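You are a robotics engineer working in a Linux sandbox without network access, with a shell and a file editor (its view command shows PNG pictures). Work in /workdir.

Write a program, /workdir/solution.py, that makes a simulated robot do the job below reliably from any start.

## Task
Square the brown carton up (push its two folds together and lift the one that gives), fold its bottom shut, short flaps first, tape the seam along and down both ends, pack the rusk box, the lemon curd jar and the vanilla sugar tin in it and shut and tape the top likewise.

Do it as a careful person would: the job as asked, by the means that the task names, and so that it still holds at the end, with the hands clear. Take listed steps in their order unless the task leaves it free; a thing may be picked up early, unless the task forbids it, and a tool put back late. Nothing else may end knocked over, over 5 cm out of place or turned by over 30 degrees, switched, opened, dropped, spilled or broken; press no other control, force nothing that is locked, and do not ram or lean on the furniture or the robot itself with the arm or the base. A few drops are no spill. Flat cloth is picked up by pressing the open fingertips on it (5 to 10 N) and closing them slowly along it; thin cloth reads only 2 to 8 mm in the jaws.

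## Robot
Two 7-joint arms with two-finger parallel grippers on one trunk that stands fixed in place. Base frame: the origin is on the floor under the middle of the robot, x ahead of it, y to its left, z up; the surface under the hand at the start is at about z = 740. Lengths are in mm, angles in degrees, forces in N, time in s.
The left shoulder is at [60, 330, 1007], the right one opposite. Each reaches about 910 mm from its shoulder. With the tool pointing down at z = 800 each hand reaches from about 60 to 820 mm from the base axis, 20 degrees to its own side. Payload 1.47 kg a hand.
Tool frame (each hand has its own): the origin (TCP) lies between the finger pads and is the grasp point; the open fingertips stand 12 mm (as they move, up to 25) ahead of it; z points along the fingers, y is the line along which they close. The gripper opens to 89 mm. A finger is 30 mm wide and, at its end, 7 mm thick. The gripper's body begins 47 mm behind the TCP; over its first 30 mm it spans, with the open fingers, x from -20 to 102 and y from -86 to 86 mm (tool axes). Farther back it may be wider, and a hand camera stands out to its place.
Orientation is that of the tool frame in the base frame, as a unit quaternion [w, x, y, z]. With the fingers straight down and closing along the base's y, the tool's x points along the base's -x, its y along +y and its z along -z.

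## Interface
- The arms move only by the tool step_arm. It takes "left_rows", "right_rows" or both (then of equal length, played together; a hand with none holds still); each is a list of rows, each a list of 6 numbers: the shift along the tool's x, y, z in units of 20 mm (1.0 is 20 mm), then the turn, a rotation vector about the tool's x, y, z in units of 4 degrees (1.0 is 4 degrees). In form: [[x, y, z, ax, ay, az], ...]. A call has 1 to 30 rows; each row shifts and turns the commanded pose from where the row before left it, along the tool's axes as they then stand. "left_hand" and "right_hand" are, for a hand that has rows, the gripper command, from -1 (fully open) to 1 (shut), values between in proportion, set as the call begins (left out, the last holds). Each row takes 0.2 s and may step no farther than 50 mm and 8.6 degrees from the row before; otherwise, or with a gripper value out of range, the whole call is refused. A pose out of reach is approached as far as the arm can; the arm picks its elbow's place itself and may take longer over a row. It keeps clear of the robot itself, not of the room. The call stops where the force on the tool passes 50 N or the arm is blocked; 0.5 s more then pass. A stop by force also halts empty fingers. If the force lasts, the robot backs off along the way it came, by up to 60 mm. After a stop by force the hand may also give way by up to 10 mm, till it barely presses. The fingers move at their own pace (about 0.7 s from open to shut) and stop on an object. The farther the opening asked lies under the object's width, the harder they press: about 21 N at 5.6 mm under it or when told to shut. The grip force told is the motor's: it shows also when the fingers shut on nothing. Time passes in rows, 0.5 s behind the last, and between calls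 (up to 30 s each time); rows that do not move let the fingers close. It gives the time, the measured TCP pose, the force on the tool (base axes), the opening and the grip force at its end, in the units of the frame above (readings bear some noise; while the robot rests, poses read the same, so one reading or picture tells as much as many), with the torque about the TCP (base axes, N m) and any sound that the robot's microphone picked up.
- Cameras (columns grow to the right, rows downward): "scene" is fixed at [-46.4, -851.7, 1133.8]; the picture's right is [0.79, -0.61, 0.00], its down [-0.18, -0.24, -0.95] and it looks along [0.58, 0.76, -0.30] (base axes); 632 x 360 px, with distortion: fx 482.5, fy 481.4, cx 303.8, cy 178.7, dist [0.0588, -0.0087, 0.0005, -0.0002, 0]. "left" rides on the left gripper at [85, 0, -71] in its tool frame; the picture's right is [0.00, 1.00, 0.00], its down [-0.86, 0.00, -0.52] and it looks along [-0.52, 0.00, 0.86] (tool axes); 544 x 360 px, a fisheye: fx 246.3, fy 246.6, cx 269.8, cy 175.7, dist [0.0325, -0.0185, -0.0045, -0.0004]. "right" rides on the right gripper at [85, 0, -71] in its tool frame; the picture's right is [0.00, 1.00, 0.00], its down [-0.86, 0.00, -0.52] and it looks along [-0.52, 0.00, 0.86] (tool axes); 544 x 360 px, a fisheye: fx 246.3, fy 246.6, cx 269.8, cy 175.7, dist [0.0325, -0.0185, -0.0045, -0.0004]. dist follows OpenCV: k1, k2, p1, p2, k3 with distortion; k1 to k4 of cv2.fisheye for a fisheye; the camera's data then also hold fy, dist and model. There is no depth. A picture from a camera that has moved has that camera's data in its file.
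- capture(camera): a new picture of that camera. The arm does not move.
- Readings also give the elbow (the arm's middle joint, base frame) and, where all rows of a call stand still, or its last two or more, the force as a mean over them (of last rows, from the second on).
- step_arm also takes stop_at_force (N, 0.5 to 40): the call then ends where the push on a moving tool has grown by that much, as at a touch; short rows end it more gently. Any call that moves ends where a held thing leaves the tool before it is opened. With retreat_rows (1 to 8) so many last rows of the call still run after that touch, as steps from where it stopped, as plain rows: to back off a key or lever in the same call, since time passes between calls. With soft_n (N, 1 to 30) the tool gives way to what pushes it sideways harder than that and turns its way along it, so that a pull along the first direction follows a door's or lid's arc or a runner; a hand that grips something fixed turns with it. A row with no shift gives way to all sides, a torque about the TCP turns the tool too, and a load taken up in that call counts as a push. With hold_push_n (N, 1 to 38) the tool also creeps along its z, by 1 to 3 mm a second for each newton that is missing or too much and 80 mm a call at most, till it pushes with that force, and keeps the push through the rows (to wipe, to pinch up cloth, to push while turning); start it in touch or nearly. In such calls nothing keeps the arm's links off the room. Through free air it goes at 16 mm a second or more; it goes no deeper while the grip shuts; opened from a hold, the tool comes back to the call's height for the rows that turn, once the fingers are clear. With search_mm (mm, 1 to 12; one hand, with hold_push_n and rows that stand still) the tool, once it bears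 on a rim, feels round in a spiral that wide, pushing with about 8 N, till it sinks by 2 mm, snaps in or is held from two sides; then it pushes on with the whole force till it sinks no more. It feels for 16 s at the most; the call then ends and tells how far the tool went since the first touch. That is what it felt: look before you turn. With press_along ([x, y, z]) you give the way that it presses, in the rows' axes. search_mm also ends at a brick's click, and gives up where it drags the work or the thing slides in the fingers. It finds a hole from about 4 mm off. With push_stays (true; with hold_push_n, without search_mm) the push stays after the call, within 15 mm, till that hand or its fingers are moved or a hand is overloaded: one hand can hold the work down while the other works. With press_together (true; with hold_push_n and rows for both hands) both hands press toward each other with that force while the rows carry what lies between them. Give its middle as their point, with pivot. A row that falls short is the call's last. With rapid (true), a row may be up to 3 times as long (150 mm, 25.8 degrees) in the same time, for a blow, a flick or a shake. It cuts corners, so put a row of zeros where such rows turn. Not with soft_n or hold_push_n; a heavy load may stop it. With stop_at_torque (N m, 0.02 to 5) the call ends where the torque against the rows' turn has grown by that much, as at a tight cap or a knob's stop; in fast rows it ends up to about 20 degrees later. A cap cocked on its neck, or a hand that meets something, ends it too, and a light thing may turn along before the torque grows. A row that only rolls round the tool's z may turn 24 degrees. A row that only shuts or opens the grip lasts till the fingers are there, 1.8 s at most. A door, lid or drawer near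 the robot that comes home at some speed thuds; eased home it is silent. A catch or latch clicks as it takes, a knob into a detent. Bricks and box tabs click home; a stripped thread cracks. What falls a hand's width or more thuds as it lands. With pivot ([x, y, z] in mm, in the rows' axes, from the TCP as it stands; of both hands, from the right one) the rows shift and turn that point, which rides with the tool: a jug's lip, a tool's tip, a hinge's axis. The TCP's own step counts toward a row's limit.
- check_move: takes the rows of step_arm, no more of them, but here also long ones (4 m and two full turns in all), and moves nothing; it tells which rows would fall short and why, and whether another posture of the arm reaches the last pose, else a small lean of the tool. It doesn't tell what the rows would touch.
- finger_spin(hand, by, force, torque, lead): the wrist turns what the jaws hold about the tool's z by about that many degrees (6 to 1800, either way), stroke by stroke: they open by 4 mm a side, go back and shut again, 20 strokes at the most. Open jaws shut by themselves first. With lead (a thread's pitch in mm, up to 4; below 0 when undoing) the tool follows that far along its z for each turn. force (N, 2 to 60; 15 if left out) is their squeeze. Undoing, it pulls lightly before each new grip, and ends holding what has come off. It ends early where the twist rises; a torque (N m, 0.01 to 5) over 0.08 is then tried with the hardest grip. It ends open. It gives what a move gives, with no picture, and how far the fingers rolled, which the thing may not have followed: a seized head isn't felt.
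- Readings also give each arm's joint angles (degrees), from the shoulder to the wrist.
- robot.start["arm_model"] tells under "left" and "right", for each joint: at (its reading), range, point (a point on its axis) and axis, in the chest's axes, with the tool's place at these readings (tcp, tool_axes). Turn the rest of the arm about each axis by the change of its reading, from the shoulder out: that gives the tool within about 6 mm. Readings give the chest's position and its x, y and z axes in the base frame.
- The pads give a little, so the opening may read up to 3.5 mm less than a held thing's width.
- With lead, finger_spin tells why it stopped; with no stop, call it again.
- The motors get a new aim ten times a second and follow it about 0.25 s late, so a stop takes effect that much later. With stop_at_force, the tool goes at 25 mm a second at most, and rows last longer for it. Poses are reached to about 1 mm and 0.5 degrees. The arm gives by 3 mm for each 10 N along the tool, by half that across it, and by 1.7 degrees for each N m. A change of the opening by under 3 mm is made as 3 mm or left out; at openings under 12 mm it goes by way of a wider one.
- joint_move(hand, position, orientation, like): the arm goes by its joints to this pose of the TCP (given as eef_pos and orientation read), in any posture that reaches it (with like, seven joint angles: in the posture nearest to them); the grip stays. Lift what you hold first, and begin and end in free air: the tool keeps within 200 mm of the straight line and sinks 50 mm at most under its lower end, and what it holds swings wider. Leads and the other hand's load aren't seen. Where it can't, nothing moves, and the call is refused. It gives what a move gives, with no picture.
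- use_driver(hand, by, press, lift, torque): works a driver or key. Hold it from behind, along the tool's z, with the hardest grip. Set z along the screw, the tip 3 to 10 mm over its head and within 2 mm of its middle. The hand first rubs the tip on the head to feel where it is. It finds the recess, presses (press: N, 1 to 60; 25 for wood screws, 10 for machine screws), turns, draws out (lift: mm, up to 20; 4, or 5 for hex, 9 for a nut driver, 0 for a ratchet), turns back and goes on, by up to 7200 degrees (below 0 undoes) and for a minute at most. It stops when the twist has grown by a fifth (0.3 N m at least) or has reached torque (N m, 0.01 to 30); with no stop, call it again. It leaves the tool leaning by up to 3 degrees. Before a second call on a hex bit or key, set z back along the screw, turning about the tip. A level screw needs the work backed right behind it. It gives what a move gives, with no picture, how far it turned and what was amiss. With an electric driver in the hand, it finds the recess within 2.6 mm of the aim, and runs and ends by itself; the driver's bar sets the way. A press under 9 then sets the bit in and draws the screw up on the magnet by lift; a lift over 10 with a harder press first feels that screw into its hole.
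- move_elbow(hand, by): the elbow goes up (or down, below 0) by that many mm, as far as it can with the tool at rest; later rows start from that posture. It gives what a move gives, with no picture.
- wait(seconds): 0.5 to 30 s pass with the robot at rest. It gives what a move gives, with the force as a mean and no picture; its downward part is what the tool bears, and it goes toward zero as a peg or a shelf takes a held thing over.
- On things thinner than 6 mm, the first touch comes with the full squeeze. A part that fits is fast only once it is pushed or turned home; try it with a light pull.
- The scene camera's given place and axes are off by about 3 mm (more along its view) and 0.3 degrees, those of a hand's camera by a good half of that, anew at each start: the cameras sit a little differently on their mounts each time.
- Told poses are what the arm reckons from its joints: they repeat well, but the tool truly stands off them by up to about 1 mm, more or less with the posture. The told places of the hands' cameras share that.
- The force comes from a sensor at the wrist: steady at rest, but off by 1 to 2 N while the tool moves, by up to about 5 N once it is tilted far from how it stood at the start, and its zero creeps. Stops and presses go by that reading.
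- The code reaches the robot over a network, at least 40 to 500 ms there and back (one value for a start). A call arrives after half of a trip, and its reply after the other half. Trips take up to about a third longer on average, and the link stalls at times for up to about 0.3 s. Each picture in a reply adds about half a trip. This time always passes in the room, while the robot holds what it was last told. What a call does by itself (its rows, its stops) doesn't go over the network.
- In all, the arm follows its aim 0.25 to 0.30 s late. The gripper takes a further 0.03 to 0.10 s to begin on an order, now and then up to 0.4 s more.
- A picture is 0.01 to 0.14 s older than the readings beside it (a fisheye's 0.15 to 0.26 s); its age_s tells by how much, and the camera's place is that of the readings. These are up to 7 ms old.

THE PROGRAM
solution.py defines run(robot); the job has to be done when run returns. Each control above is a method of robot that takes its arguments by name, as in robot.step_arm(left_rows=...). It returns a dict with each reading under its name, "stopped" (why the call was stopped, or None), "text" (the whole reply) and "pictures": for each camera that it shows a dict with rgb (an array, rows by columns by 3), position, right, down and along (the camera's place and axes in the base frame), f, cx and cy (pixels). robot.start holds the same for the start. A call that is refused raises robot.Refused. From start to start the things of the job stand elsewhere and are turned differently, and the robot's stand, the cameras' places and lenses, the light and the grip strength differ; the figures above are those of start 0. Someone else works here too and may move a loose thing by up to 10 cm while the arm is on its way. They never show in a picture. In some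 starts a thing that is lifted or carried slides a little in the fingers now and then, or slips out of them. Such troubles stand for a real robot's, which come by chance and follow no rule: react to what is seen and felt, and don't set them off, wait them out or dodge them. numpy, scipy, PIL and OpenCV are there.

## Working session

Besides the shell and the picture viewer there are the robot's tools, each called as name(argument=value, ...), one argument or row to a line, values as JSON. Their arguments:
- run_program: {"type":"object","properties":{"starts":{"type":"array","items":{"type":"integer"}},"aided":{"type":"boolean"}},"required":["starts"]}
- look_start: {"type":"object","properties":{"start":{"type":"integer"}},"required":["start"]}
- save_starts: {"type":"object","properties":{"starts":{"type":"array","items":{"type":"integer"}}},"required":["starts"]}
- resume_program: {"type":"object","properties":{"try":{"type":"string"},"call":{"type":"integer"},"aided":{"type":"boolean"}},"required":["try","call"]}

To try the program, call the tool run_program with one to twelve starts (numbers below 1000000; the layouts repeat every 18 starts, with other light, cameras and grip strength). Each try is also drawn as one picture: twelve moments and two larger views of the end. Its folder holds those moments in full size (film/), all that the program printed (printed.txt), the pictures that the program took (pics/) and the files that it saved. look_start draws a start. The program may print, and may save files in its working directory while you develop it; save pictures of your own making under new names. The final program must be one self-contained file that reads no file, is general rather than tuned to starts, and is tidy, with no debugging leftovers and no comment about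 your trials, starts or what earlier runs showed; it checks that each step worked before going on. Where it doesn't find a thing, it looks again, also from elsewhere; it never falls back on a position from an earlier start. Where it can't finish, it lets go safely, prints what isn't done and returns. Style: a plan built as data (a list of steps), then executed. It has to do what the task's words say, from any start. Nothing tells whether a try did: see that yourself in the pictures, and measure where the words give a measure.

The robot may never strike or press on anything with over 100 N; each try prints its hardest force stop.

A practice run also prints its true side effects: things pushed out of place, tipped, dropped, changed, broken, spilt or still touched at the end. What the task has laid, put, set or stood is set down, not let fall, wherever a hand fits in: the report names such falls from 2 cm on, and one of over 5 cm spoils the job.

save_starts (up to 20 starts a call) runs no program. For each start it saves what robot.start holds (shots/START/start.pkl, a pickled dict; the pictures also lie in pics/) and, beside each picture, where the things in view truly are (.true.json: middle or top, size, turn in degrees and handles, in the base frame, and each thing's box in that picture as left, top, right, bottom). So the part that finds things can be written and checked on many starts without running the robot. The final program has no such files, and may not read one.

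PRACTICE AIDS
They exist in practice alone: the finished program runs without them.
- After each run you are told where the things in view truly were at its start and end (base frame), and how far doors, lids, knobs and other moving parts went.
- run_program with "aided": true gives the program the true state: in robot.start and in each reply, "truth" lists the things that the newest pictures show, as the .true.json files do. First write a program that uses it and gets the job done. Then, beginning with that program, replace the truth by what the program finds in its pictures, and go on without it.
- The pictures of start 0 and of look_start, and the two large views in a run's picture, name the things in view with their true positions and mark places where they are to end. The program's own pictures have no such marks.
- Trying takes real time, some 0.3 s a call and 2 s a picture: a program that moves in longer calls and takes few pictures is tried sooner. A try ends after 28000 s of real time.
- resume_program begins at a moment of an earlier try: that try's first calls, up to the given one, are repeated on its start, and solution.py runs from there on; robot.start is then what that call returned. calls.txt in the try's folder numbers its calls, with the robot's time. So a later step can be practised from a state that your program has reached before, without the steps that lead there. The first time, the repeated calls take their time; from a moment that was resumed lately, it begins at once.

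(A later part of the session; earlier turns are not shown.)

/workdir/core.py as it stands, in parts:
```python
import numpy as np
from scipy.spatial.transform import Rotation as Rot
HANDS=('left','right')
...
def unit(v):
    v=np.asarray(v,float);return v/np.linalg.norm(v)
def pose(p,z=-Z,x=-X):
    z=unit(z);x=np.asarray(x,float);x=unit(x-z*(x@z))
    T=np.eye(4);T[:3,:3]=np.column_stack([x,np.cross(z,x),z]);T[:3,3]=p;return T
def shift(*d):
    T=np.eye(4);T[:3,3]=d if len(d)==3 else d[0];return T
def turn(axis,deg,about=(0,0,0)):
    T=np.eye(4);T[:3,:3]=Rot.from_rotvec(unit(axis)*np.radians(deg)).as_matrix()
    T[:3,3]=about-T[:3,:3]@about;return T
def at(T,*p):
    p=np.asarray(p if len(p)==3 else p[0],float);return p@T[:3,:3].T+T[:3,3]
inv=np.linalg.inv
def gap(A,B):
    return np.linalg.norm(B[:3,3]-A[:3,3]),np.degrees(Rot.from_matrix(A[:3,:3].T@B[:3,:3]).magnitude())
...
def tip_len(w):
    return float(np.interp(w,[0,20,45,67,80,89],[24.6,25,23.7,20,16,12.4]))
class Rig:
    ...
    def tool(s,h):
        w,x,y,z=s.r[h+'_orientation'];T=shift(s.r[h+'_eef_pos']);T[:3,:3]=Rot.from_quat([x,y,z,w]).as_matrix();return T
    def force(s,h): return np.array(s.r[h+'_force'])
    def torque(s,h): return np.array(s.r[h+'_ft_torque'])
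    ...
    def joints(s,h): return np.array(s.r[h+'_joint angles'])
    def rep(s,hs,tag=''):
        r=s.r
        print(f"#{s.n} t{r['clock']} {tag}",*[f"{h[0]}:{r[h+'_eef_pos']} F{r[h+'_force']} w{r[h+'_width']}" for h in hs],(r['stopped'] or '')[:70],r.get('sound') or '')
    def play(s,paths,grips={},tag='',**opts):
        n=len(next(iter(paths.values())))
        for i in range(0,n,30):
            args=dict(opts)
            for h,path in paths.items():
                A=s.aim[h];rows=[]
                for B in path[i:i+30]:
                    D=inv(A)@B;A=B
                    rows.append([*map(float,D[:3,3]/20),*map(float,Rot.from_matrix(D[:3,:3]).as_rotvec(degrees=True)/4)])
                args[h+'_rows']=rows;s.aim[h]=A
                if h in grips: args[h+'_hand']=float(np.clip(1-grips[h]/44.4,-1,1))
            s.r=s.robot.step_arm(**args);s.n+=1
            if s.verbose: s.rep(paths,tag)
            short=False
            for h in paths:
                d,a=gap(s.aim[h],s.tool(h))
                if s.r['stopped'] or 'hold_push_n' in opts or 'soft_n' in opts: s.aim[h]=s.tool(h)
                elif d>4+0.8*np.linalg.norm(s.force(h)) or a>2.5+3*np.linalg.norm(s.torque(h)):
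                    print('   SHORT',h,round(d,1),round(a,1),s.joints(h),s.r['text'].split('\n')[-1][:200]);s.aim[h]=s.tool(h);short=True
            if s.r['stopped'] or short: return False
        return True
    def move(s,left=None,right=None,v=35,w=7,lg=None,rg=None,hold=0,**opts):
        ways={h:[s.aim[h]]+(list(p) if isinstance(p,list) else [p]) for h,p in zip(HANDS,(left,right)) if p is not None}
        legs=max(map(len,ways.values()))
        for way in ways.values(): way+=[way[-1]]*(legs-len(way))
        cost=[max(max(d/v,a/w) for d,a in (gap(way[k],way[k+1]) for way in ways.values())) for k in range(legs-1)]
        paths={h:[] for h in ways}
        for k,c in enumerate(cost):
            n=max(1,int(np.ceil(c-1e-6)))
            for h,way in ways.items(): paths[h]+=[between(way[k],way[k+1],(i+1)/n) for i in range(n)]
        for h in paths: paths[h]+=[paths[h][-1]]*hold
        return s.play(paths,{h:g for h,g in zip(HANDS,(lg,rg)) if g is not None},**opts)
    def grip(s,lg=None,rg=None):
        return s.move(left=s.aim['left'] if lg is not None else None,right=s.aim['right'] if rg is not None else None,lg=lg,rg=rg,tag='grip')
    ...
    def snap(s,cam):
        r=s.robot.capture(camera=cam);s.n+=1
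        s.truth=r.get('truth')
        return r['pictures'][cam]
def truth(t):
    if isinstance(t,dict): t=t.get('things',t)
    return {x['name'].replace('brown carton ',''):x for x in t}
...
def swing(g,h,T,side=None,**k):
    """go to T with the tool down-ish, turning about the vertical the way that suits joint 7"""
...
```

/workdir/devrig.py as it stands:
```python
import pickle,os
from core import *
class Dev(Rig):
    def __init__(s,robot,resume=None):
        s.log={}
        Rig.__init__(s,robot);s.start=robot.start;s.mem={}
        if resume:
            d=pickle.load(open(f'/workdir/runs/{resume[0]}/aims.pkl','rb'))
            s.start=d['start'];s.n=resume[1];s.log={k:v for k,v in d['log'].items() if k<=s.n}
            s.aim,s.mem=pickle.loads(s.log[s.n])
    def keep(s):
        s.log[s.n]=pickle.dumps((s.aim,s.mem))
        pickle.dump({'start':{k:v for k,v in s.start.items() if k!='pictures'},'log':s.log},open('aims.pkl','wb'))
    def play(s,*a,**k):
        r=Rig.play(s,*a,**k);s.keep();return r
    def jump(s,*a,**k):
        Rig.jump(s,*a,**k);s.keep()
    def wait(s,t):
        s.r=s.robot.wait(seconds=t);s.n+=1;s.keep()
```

```bash
cd /workdir
python3 - <<'E'
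s=open('core.py').read()
a=s.index("    def play(");b=s.index("    def move(")
s=s[:a]+'''    def play(s,paths,grips={},tag='',**opts):
        n=len(next(iter(paths.values())));i=0
        while i<n:
            args=dict(opts)
            for h,path in paths.items():
                A=s.aim[h];rows=[]
                for B in path[i:i+30]:
                    D=inv(A)@B;A=B
                    rows.append([*map(float,D[:3,3]/20),*map(float,Rot.from_matrix(D[:3,:3]).as_rotvec(degrees=True)/4)])
                args[h+'_rows']=rows;s.aim[h]=A
                if h in grips: args[h+'_hand']=float(np.clip(1-grips[h]/44.4,-1,1))
            s.r=s.robot.step_arm(**args);s.n+=1;why=s.r['stopped']
            if s.verbose or why: s.rep(paths,tag)
            short=False
            for h in paths:
                d,a=gap(s.aim[h],s.tool(h))
                if why or 'hold_push_n' in opts or 'soft_n' in opts: s.aim[h]=s.tool(h)
                elif d>4+0.8*np.linalg.norm(s.force(h)) or a>2.5+3*np.linalg.norm(s.torque(h)):
                    print('   SHORT',h,round(d,1),round(a,1),s.joints(h));s.aim[h]=s.tool(h);short=True
            if why and 'left the tool' in why:
                m=re.search(r'row (\\d+)',why);j=i+(int(m.group(1)) if m else min(30,n-i))
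                near=lambda k:sum(d+3*a for d,a in (gap(s.aim[h],paths[h][k]) for h in paths))
                i=min(range(max(i,j-4),min(j+1,n)),key=near);continue
            if why or short: return False
            i+=30
        return True
'''+s[b:]
s=s.replace("import numpy as np","import re\nimport numpy as np",1)
open('core.py','w').write(s)
E
cat > solution.py <<'E'
import sys,time; sys.path.insert(0,'/workdir')
from devrig import *
def run(robot):
    g=Dev(robot,('011_start3',13));g.verbose=False
    c=truth(g.start['truth'])['brown carton']
    C=shift(*c['centre'][:2],740)@turn(Z,c['yaw'])
    W=60;tl=tip_len(W)
    def L(u,z,t=0): return C@shift(u,0,z+max(0,30*np.sin(np.radians(t))))@turn(Y,-t)@pose([-15,0,tl],-Z,-X)
    def R(u,z,t=0): return C@shift(u,0,z)@turn(Y,t)@pose([15,0,tl-10],-Z,X)
    def E(u,z,t=0): return C@shift(u,0,z)@turn(Y,t)@pose([0,0,tl],-Z,X)
    def st(tag):
        o=f'#{g.n} '+tag
        for h in HANDS:
            M=inv(C)@g.tool(h);p=at(M,-15 if h=='left' else 0,0,tl);F=C[:3,:3].T@g.force(h)
            o+=f" | {h[0]} u{p[0]:.1f} z{p[2]:.1f} F{F[0]:.1f},{F[2]:.1f}"
        g.snap('scene');T=truth(g.truth)
        c=T.get('brown carton')
        print(o,'|',(at(inv(C),c['centre']).round(),c['yaw'],c['tilt']) if c else '','ang',[T[k]['now'] for k in ('left wall','back wall') if k in T],g.r['stopped'] or '')
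    def arc(th):
        a=np.radians(th);return 110+150*np.cos(a)+3.3*np.sin(a)*1,3.3+150*np.sin(a)+2
    g.move(right=[R(*arc(t)) for t in np.arange(85,20,-5)],v=10,hold=1);st('rest')
    g.move(right=R(290,90));g.move(right=E(290,110,55))
    def arc2(th):
        a=np.radians(th);return 110+150*np.cos(a)+2.5,3.3+150*np.sin(a)+2.5
    g.move(right=E(*(np.array(arc2(28))+[8,4]),55),v=10)
    lean=lambda t:np.interp(t,[30,70,95,110],[55,50,15,0])
    dip=lambda t:np.interp(t,[80,95],[0,5])
    def go(a,b):
        g.move(right=[E(arc2(t)[0],arc2(t)[1]-dip(t),lean(t)) for t in np.linspace(a,b,int(abs(b-a)/4)+2)[1:]],v=8,hold=1);st(str(b))
    go(28,60);go(60,95)
    g.move(left=[L(-150,10,32),L(-200,200,20),L(-260,300,0)],v=20);st('left off')
    go(95,115);go(115,145);go(145,110);go(110,95)
    g.move(right=E(110,200),v=3);st('free')
    g.wait(10);st('free')
    g.snap('left');g.snap('right')
E
```

```text
(no output)
```

resume_program(
  try="011_start3",
  call=13,
  aided=true,
)

```text
start 3: the program ran to its end; ended at 92 s after 25 calls; force stops 0; side effects: none; picture: runs/012_start3/film.png
truly, at the start (base frame, mm): brown carton middle [421.0, -54.0, 742.0], turned -94.0 degrees; rusk box middle [457.0, 310.0, 770.0], turned -50.0 degrees; brown carton inside top [376.0, -51.0, 818.0], turned -94.0 degrees; lemon curd jar middle [379.0, 264.0, 772.0], turned -53.0 degrees; vanilla sugar tin middle [319.0, 193.0, 770.0], turned -53.0 degrees; brown carton back wall middle [411.0, -204.0, 751.0], turned to 178.0 degrees (shut 90.0, open 0.0); brown carton back top flap middle [499.0, -209.0, 751.0], turned to 0.0 degrees (shut 90.0, open 0.0); brown carton front top flap middle [509.0, -60.0, 742.0], turned to 0.0 degrees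 (shut 90.0, open 0.0); brown carton left wall middle [423.0, -19.0, 748.0], turned to 2.0 degrees (shut 90.0, open 0.0); brown carton left top flap middle [508.0, -25.0, 748.0], turned to 0.0 degrees (shut 90.0, open 0.0); brown carton back bottom flap middle [322.0, -198.0, 751.0], turned to 0.0 degrees (shut 90.0, open 0.0); gift board middle [385.0, 256.0, 745.0], turned -53.0 degrees; brown carton front bottom flap middle [332.0, -48.0, 742.0], turned to 0.0 degrees (shut 90.0, open 0.0); brown carton left bottom flap middle [338.0, -13.0, 748.0], turned to 0.0 degrees (shut 90.0, open 0.0); red tape gun middle [416.0, -454.0, 769.0], turned 15.0 degrees; carton leaflet middle [736.0, 146.0, 873.0], turned -97.0 degrees
truly, at the end (base frame, mm): rusk box middle [457.0, 310.0, 770.0], turned -50.0 degrees; brown carton inside top [376.0, -51.0, 818.0], turned -94.0 degrees; lemon curd jar middle [379.0, 264.0, 772.0], turned -53.0 degrees; vanilla sugar tin middle [319.0, 193.0, 770.0], turned -53.0 degrees; brown carton back wall middle [412.0, -177.0, 831.0], turned to 145.4 degrees (shut 90.0, open 0.0); brown carton back top flap middle [500.0, -183.0, 831.0], turned to 0.0 degrees (shut 90.0, open 0.0); brown carton back bottom flap middle [323.0, -171.0, 831.0], turned to 0.0 degrees (shut 90.0, open 0.0); brown carton right wall middle [408.0, -227.0, 785.0], turned to 34.6 degrees (shut 90.0, open 0.0); brown carton right top flap middle [493.0, -232.0, 785.0], turned to 0.0 degrees (shut 90.0, open 0.0); brown carton right bottom flap middle [324.0, -220.0, 785.0], turned to 0.0 degrees (shut 90.0, open 0.0); brown carton left wall middle [424.0, -5.0, 788.0], turned to 34.6 degrees (shut 90.0, open 0.0); brown carton left top flap middle [508.0, -11.0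, 788.0], turned to 0.0 degrees (shut 90.0, open 0.0); brown carton left bottom flap middle [339.0, 1.0, 788.0], turned to 0.0 degrees (shut 90.0, open 0.0); brown carton front top flap middle [509.0, -60.0, 742.0], turned to 0.1 degrees (shut 90.0, open 0.0); brown carton front bottom flap middle [332.0, -48.0, 742.0], turned to 0.1 degrees (shut 90.0, open 0.0); gift board middle [385.0, 256.0, 745.0], turned -53.0 degrees
truly, parts that move: brown carton back wall turns from 90 (shut) to 0 (open) degrees: 178 at the start, 85.3 to 178 on the way, 145.4 at the end; brown carton back top flap turns from 90 (shut) to 0 (open) degrees: 0 at the start, 0 to 0 on the way, 0 at the end; brown carton front top flap turns from 90 (shut) to 0 (open) degrees: 0 at the start, 0 to 0.1 on the way, 0.1 at the end; brown carton left wall turns from 90 (shut) to 0 (open) degrees: 2 at the start, 2 to 94.7 on the way, 34.6 at the end; brown carton left top flap turns from 90 (shut) to 0 (open) degrees: 0 at the start, 0 to 0 on the way, 0 at the end; brown carton back bottom flap turns from 90 (shut) to 0 (open) degrees: 0 at the start, 0 to 0 on the way, 0 at the end; brown carton front bottom flap turns from 90 (shut) to 0 (open) degrees: 0 at the start, 0 to 0.1 on the way, 0.1 at the end; brown carton left bottom flap turns from 90 (shut) to 0 (open) degrees: 0 at the start, 0 to 0 on the way, 0 at the end
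#14 rest | l u-110.7 z17.0 F-0.6,-0.4 | r u262.5 z58.5 F-0.1,0.3 | (array([ 0., -1.,  8.]), -94.0, 3) ang [36.0, 144.0] 
#19 60 | l u-110.6 z17.1 F-0.3,-0.4 | r u187.8 z135.8 F0.5,-1.2 | (array([ 0., -1.,  2.]), -94.0, 0) ang [35.3, 144.7] 
#21 95 | l u-110.7 z17.1 F-0.4,-0.2 | r u99.2 z150.1 F0.4,-0.2 | (array([ 0., -1.,  2.]), -94.0, 0) ang [35.3, 144.7] 
#23 left off | l u-261.3 z300.4 F-0.3,-0.6 | r u99.3 z150.2 F0.2,-0.1 | (array([ 0., -1.,  2.]), -94.0, 0) ang [35.3, 144.7] 
#25 115 | l u-261.0 z300.0 F-0.1,-0.2 | r u49.1 z136.8 F0.4,0.0 | (array([ 0., -1.,  2.]), -94.0, 0) ang [35.3, 144.7] 
#27 145 | l u-261.1 z300.0 F-0.3,-0.4 | r u-11.0 z87.2 F0.3,0.1 | (array([ 0., -1.,  2.]), -94.0, 0) ang [34.6, 145.4] 
#29 110 | l u-261.1 z300.0 F-0.2,-0.4 | r u61.1 z141.8 F0.0,0.0 | (array([ 0., -1.,  2.]), -94.0, 0) ang [34.6, 145.4] 
#31 95 | l u-261.0 z300.0 F-0.4,-0.5 | r u99.4 z150.4 F0.2,-0.2 | (array([ 0., -1.,  2.]), -94.0, 0) ang [34.6, 145.4] 
#33 free | l u-261.0 z300.0 F-0.1,-0.5 | r u110.4 z200.5 F0.4,0.1 | (array([ 0., -1.,  2.]), -94.0, 0) ang [34.6, 145.4] 
#35 free | l u-261.0 z300.0 F-0.2,-0.4 | r u110.4 z200.3 F0.2,0.0 | (array([ 0., -1.,  2.]), -94.0, 0) ang [34.6, 145.4]
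```

```bash
cd /workdir; python3 - <<'E'
s=open('solution.py').read()
a=s.index("    g.move(right=[R(*arc(t))")
s=s[:a]+'''    LL=lambda t:L(-110+2.5-3.3*np.sin(np.radians(t)),1,np.interp(t,[45,90],[6,32]))
    ts=np.arange(85,20,-5)
    g.move([LL(t) for t in ts],[R(*arc(t)) for t in ts],v=10,hold=1);st('rest')
    g.move(right=R(290,90));g.move(right=E(290,100,60))
    def arc2(th):
        a=np.radians(th);b=a/2;k=np.interp(th,[25,35,60,80,95],[-8,3,1,0,0]);return 110+150*np.cos(a)-k*np.cos(b)+1.5,3.3+150*np.sin(a)-k*np.sin(b)+2.5
    lean=lambda t:np.interp(t,[30,70,95,110],[60,50,15,0])
    g.move(right=E(*arc2(25),60),v=10)
    dip=lambda t:np.interp(t,[75,95],[0,5])
    def go(a,b,left=False):
        ts=np.linspace(a,b,int(abs(b-a)/4)+2)[1:]
        g.move([LL(t) for t in ts] if left else None,[E(arc2(t)[0],arc2(t)[1]-dip(t),lean(t)) for t in ts],v=8,hold=1);st(str(b))
    go(25,45,1);go(45,70,1);go(70,95,1)
    g.move(left=[L(-150,10,32),L(-200,200,20),L(-260,300,0)],v=20);st('left off')
    go(95,115);go(115,145);go(145,110);go(110,95)
    g.move(right=E(110,200),v=3);st('free')
    g.wait(10);st('free')
    g.snap('left');g.snap('right')
'''
open('solution.py','w').write(s)
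E
```

```text
(no output)
```

resume_program(
  try="011_start3",
  call=13,
  aided=true,
)

```text
start 3: the program ran to its end; ended at 96 s after 29 calls; force stops 0; side effects: none; picture: runs/013_start3/film.png
truly, at the start (base frame, mm): brown carton middle [421.0, -54.0, 742.0], turned -94.0 degrees; rusk box middle [457.0, 310.0, 770.0], turned -50.0 degrees; brown carton inside top [376.0, -51.0, 818.0], turned -94.0 degrees; lemon curd jar middle [379.0, 264.0, 772.0], turned -53.0 degrees; vanilla sugar tin middle [319.0, 193.0, 770.0], turned -53.0 degrees; brown carton back wall middle [411.0, -204.0, 751.0], turned to 178.0 degrees (shut 90.0, open 0.0); brown carton back top flap middle [499.0, -209.0, 751.0], turned to 0.0 degrees (shut 90.0, open 0.0); brown carton front top flap middle [509.0, -60.0, 742.0], turned to 0.0 degrees (shut 90.0, open 0.0); brown carton left wall middle [423.0, -19.0, 748.0], turned to 2.0 degrees (shut 90.0, open 0.0); brown carton left top flap middle [508.0, -25.0, 748.0], turned to 0.0 degrees (shut 90.0, open 0.0); brown carton back bottom flap middle [322.0, -198.0, 751.0], turned to 0.0 degrees (shut 90.0, open 0.0); gift board middle [385.0, 256.0, 745.0], turned -53.0 degrees; brown carton front bottom flap middle [332.0, -48.0, 742.0], turned to 0.0 degrees (shut 90.0, open 0.0); brown carton left bottom flap middle [338.0, -13.0, 748.0], turned to 0.0 degrees (shut 90.0, open 0.0); red tape gun middle [416.0, -454.0, 769.0], turned 15.0 degrees; carton leaflet middle [736.0, 146.0, 873.0], turned -97.0 degrees
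truly, at the end (base frame, mm): rusk box middle [457.0, 310.0, 770.0], turned -50.0 degrees; lemon curd jar middle [379.0, 264.0, 772.0], turned -53.0 degrees; vanilla sugar tin middle [319.0, 193.0, 770.0], turned -53.0 degrees; brown carton back wall middle [417.0, -66.0, 895.0], turned to 91.1 degrees (shut 90.0, open 0.0); brown carton right wall middle [409.0, -176.0, 819.0], turned to 88.9 degrees (shut 90.0, open 0.0); brown carton back top flap middle [505.0, -72.0, 895.0], turned to 0.0 degrees (shut 90.0, open 0.0); brown carton back bottom flap middle [328.0, -60.0, 895.0], turned to 0.0 degrees (shut 90.0, open 0.0); brown carton right top flap middle [494.0, -182.0, 818.0], turned to -0.0 degrees (shut 90.0, open 0.0); brown carton right bottom flap middle [324.0, -170.0, 818.0], turned to -0.0 degrees (shut 90.0, open 0.0); brown carton left wall middle [425.0, 47.0, 819.0], turned to 88.9 degrees (shut 90.0, open 0.0); brown carton front top flap middle [506.0, -70.0, 742.0], turned to 0.1 degrees (shut 90.0, open 0.0); brown carton front bottom flap middle [328.0, -57.0, 742.0], turned to 0.2 degrees (shut 90.0, open 0.0); brown carton left top flap middle [509.0, 41.0, 819.0], turned to 0.0 degrees (shut 90.0, open 0.0); brown carton left bottom flap middle [340.0, 53.0, 819.0], turned to 0.0 degrees (shut 90.0, open 0.0); red tape gun middle [420.0, -412.0, 769.0], turned 10.0 degrees; gift board middle [385.0, 256.0, 745.0], turned -53.0 degrees
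truly, parts that move: brown carton back wall turns from 90 (shut) to 0 (open) degrees: 178 at the start, 45 to 178 on the way, 91.1 at the end; brown carton back top flap turns from 90 (shut) to 0 (open) degrees: 0 at the start, 0 to 0 on the way, 0 at the end; brown carton front top flap turns from 90 (shut) to 0 (open) degrees: 0 at the start, 0 to 0.1 on the way, 0.1 at the end; brown carton left wall turns from 90 (shut) to 0 (open) degrees: 2 at the start, 2 to 135 on the way, 88.9 at the end; brown carton left top flap turns from 90 (shut) to 0 (open) degrees: 0 at the start, 0 to 0 on the way, 0 at the end; brown carton back bottom flap turns from 90 (shut) to 0 (open) degrees: 0 at the start, 0 to 0 on the way, 0 at the end; brown carton front bottom flap turns from 90 (shut) to 0 (open) degrees: 0 at the start, 0 to 0.2 on the way, 0.2 at the end; brown carton left bottom flap turns from 90 (shut) to 0 (open) degrees: 0 at the start, 0 to 0 on the way, 0 at the end
#14 rest | l u-109.2 z7.1 F-2.9,6.6 | r u262.8 z58.3 F-0.1,0.1 | (array([ 1., -1.,  2.]), -94.0, 0) ang [34.3, 145.8] 
#19 45 | l u-111.1 z3.8 F-3.2,-0.6 | r u216.8 z111.3 F3.5,1.3 | (array([ 1., -1.,  2.]), -94.0, 0) ang [45.7, 134.3] 
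#21 70 | l u-111.6 z11.6 F-2.0,-1.3 | r u163.0 z146.3 F2.0,0.6 | (array([ 0., -1.,  6.]), -94.0, 2) ang [71.9, 108.1] 
#23 95 | l u-111.8 z17.2 F-1.5,-2.1 | r u97.4 z155.3 F0.8,10.2 | (array([ 1., -1.,  9.]), -94.0, 4) ang [99.0, 81.0] 
#25 left off | l u-261.9 z300.4 F-0.8,-0.3 | r u97.3 z155.3 F0.4,10.0 | (array([0., 0., 2.]), -94.0, 0) ang [95.2, 84.8] 
#27 115 | l u-261.5 z300.3 F-0.4,-0.3 | r u45.4 z140.6 F-1.5,6.7 | (array([ 0., -1.,  2.]), -94.0, 0) ang [116.4, 63.6] 
#29 t68.0  r:[420.1, -70.1, 878.5] F[-0.4, -0.2, 2.0] w60.1 stopped in row 8 (right hand): the held thing left the tool; the comma 
#30 145 | l u-261.4 z300.5 F-0.2,-0.3 | r u-12.7 z107.6 F11.7,36.3 | (array([-17.,   6.,   2.]), -94.0, 0) ang [135.0, 45.0] 
#32 t73.5  r:[419.0, -69.0, 877.4] F[0.5, 0.7, 1.6] w59.2 stopped in row 8 (right hand): the held thing left the tool; the comma 
#33 110 | l u-261.6 z300.1 F-0.1,-0.3 | r u59.2 z143.1 F-1.8,4.5 | (array([ 9., -3.,  2.]), -94.0, 0) ang [114.6, 65.4] 
#35 95 | l u-261.6 z300.1 F0.0,-0.1 | r u97.8 z153.6 F-0.8,6.6 | (array([10., -3.,  2.]), -94.0, 0) ang [99.4, 80.6] 
#37 free | l u-261.5 z300.1 F-0.2,-0.1 | r u110.5 z200.1 F0.3,0.3 | (array([10., -3.,  2.]), -94.0, 0) ang [88.9, 91.1] 
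#39 free | l u-261.5 z300.1 F-0.4,-0.2 | r u110.3 z200.1 F0.3,0.2 | (array([10., -3.,  2.]), -94.0, 0) ang [88.9, 91.1]
```

```bash
cd /workdir
cat > solution.py <<'E'
import sys,time; sys.path.insert(0,'/workdir')
from devrig import *
from kin import Arm
def run(robot):
    g=Dev(robot)
    c=truth(robot.start['truth'])['red tape gun']
    G=shift(*c['centre'][:2],769.5)@turn(Z,c['yaw'])@shift(141.5,-50.5,0)
    H=pose([-192,33,3],-Z,X)
    g.mem['G']=G
    g.move(right=swing(g,'right',shift(0,0,120)@G@H),rg=50)
    g.move(right=G@H,v=15);g.snap('right')
    g.grip(rg=0);print(g.r['right_finger_force'],g.joints('right'))
    g.move(right=shift(0,0,60)@G@H,v=8,hold=3);print(g.torque('right'));g.snap('right')
    g.move(right=shift(60,0,250)@G@H,v=20,hold=3)
    def gun(p,d,phi):
        d=unit(d);a=np.radians(phi);x=-(Z*np.cos(a)+d*np.sin(a))
        return pose(p,np.cross(Z,d),x)
    T=gun([700,-330,850],-X,20)@H
    g.move(right=swing(g,'right',pose([500,-380,1050],-Z,-Y)),v=20);print(g.joints('right'))
    g.move(right=T,v=20,w=5,hold=3);print(g.joints('right'),g.torque('right'))
    g.snap('right');g.snap('scene');print([t for t in g.truth if 'gun' in t['name']]);print(at(g.tool('right')@inv(H),-141.5,50.5,0))
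    for h in HANDS: print(g.r[h+'_elbow'])
E
```

```text
(no output)
```

run_program(
  starts=[3],
  aided=true,
)

```text
start 3: the program ran to its end; ended at 26 s after 11 calls; force stops 0; side effects: tape gun is still touched; picture: runs/014_start3/film.png
truly, at the start (base frame, mm): brown carton middle [421.0, -54.0, 742.0], turned -94.0 degrees; rusk box middle [457.0, 310.0, 770.0], turned -50.0 degrees; brown carton inside top [376.0, -51.0, 818.0], turned -94.0 degrees; lemon curd jar middle [379.0, 264.0, 772.0], turned -53.0 degrees; vanilla sugar tin middle [319.0, 193.0, 770.0], turned -53.0 degrees; brown carton back wall middle [411.0, -204.0, 751.0], turned to 178.0 degrees (shut 90.0, open 0.0); brown carton back top flap middle [499.0, -209.0, 751.0], turned to 0.0 degrees (shut 90.0, open 0.0); brown carton front top flap middle [509.0, -60.0, 742.0], turned to 0.0 degrees (shut 90.0, open 0.0); brown carton left wall middle [423.0, -19.0, 748.0], turned to 2.0 degrees (shut 90.0, open 0.0); brown carton left top flap middle [508.0, -25.0, 748.0], turned to 0.0 degrees (shut 90.0, open 0.0); brown carton back bottom flap middle [322.0, -198.0, 751.0], turned to 0.0 degrees (shut 90.0, open 0.0); gift board middle [385.0, 256.0, 745.0], turned -53.0 degrees; brown carton front bottom flap middle [332.0, -48.0, 742.0], turned to 0.0 degrees (shut 90.0, open 0.0); brown carton left bottom flap middle [338.0, -13.0, 748.0], turned to 0.0 degrees (shut 90.0, open 0.0); red tape gun middle [416.0, -454.0, 769.0], turned 15.0 degrees; carton leaflet middle [736.0, 146.0, 873.0], turned -97.0 degrees
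truly, at the end (base frame, mm): brown carton middle [421.0, -54.0, 742.0], turned -94.0 degrees; rusk box middle [457.0, 310.0, 770.0], turned -50.0 degrees; brown carton inside top [376.0, -51.0, 818.0], turned -94.0 degrees; lemon curd jar middle [379.0, 264.0, 772.0], turned -53.0 degrees; vanilla sugar tin middle [319.0, 193.0, 770.0], turned -53.0 degrees; red tape gun middle [727.0, -276.0, 915.0], turned 56.0 degrees; gift board middle [385.0, 256.0, 745.0], turned -53.0 degrees; brown carton back top flap middle [499.0, -209.0, 751.0], turned to 0.0 degrees (shut 90.0, open 0.0); brown carton back wall middle [411.0, -204.0, 751.0], turned to 178.0 degrees (shut 90.0, open 0.0); brown carton front top flap middle [509.0, -60.0, 742.0], turned to 0.0 degrees (shut 90.0, open 0.0); carton leaflet middle [736.0, 146.0, 873.0], turned -97.0 degrees; brown carton left bottom flap middle [338.0, -13.0, 748.0], turned to 0.0 degrees (shut 90.0, open 0.0); brown carton left wall middle [423.0, -19.0, 748.0], turned to 2.0 degrees (shut 90.0, open 0.0)
truly, parts that move: brown carton back wall turns from 90 (shut) to 0 (open) degrees: 178 at the start, 178 to 178 on the way, 178 at the end; brown carton back top flap turns from 90 (shut) to 0 (open) degrees: 0 at the start, 0 to 0 on the way, 0 at the end; brown carton front top flap turns from 90 (shut) to 0 (open) degrees: 0 at the start, 0 to 0 on the way, 0 at the end; brown carton left wall turns from 90 (shut) to 0 (open) degrees: 2 at the start, 2 to 2 on the way, 2 at the end; brown carton left top flap turns from 90 (shut) to 0 (open) degrees: 0 at the start, 0 to 0 on the way, 0 at the end; brown carton back bottom flap turns from 90 (shut) to 0 (open) degrees: 0 at the start, 0 to 0 on the way, 0 at the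 end; brown carton front bottom flap turns from 90 (shut) to 0 (open) degrees: 0 at the start, 0 to 0 on the way, 0 at the end; brown carton left bottom flap turns from 90 (shut) to 0 (open) degrees: 0 at the start, 0 to 0 on the way, 0 at the end
#1 t5.5  r:[370.8, -484.5, 893.2] F[-0.1, 0.2, -0.1] w49.9  
#2 t7.8  r:[371.0, -484.5, 773.2] F[0.1, -0.2, 0.3] w49.9  
#4 t9.4 grip r:[371.1, -484.7, 773.5] F[-0.8, 0.3, 1.0] w22.0  
20.4 [  8.9   1.2 -35.  154.3   1.2  24.6 -42.4]
#5 t12.4  r:[371.6, -484.8, 833.4] F[-0.3, 0.0, -2.9] w22.0  
[-0.12  0.04  0.02]
#7 t16.1  r:[431.0, -485.0, 1023.9] F[0.2, 0.3, -4.3] w22.0  
#8 t20.1  r:[500.4, -380.4, 1050.1] F[0.0, -0.1, -4.2] w22.0  
[  4.1  -7.3  -9.8 111.1  -1.4  76.   84.4]
#9 t25.3  r:[665.3, -333.6, 1041.6] F[-0.1, -0.5, -5.8] w22.0  
[-21.1  47.9  -6.5  69.   81.9 114.3  40.4] [-0.1   0.35 -0.01]
[{'name': 'red tape gun', 'centre': [727.0, -276.0, 915.0], 'size': [307.0, 125.0, 58.0], 'yaw': 56.0, 'tilt': 115, 'foot_top_z': [752.0, 1078.0], 'handles': [[684.0, -316.0, 989.0]]}]
[ 699.02063187 -331.00508597 1000.10680287]
[-20.9, 393.9, 1285.9]
[292.8, -427.1, 1164.9]
```

```bash
cd /workdir; ls; ls runs; ls runs/014_start3 runs/014_start3/pics runs/014_start3/film
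```

```text
__pycache__
cam.py
core.py
dev.py
devrig.py
kin.py
lay.py
montage.py
pics
runs
shots
solution.py
start0
tmp
viz.py
002_start0
003_start0
004_start0
005_start0
006_start0
007_start0
008_start3
009_start3
010_start3
011_start3
012_start3
013_start3
014_start3
runs/014_start3:
aims.pkl
calls.txt
film
film.png
pics
printed.txt
solution.py

runs/014_start3/film:
00_0s.png
01_5s.png
02_5s.png
03_12s.png
04_12s.png
05_20s.png
06_20s.png
07_25s.png
08_25s.png
09_26s.png
10_26s.png
11_26s.png

runs/014_start3/pics:
000_left.json
000_left.png
000_right.json
000_right.png
000_scene.json
000_scene.png
004_right.json
004_right.png
008_right.json
008_right.png
014_right.json
014_right.png
015_scene.json
015_scene.png
```

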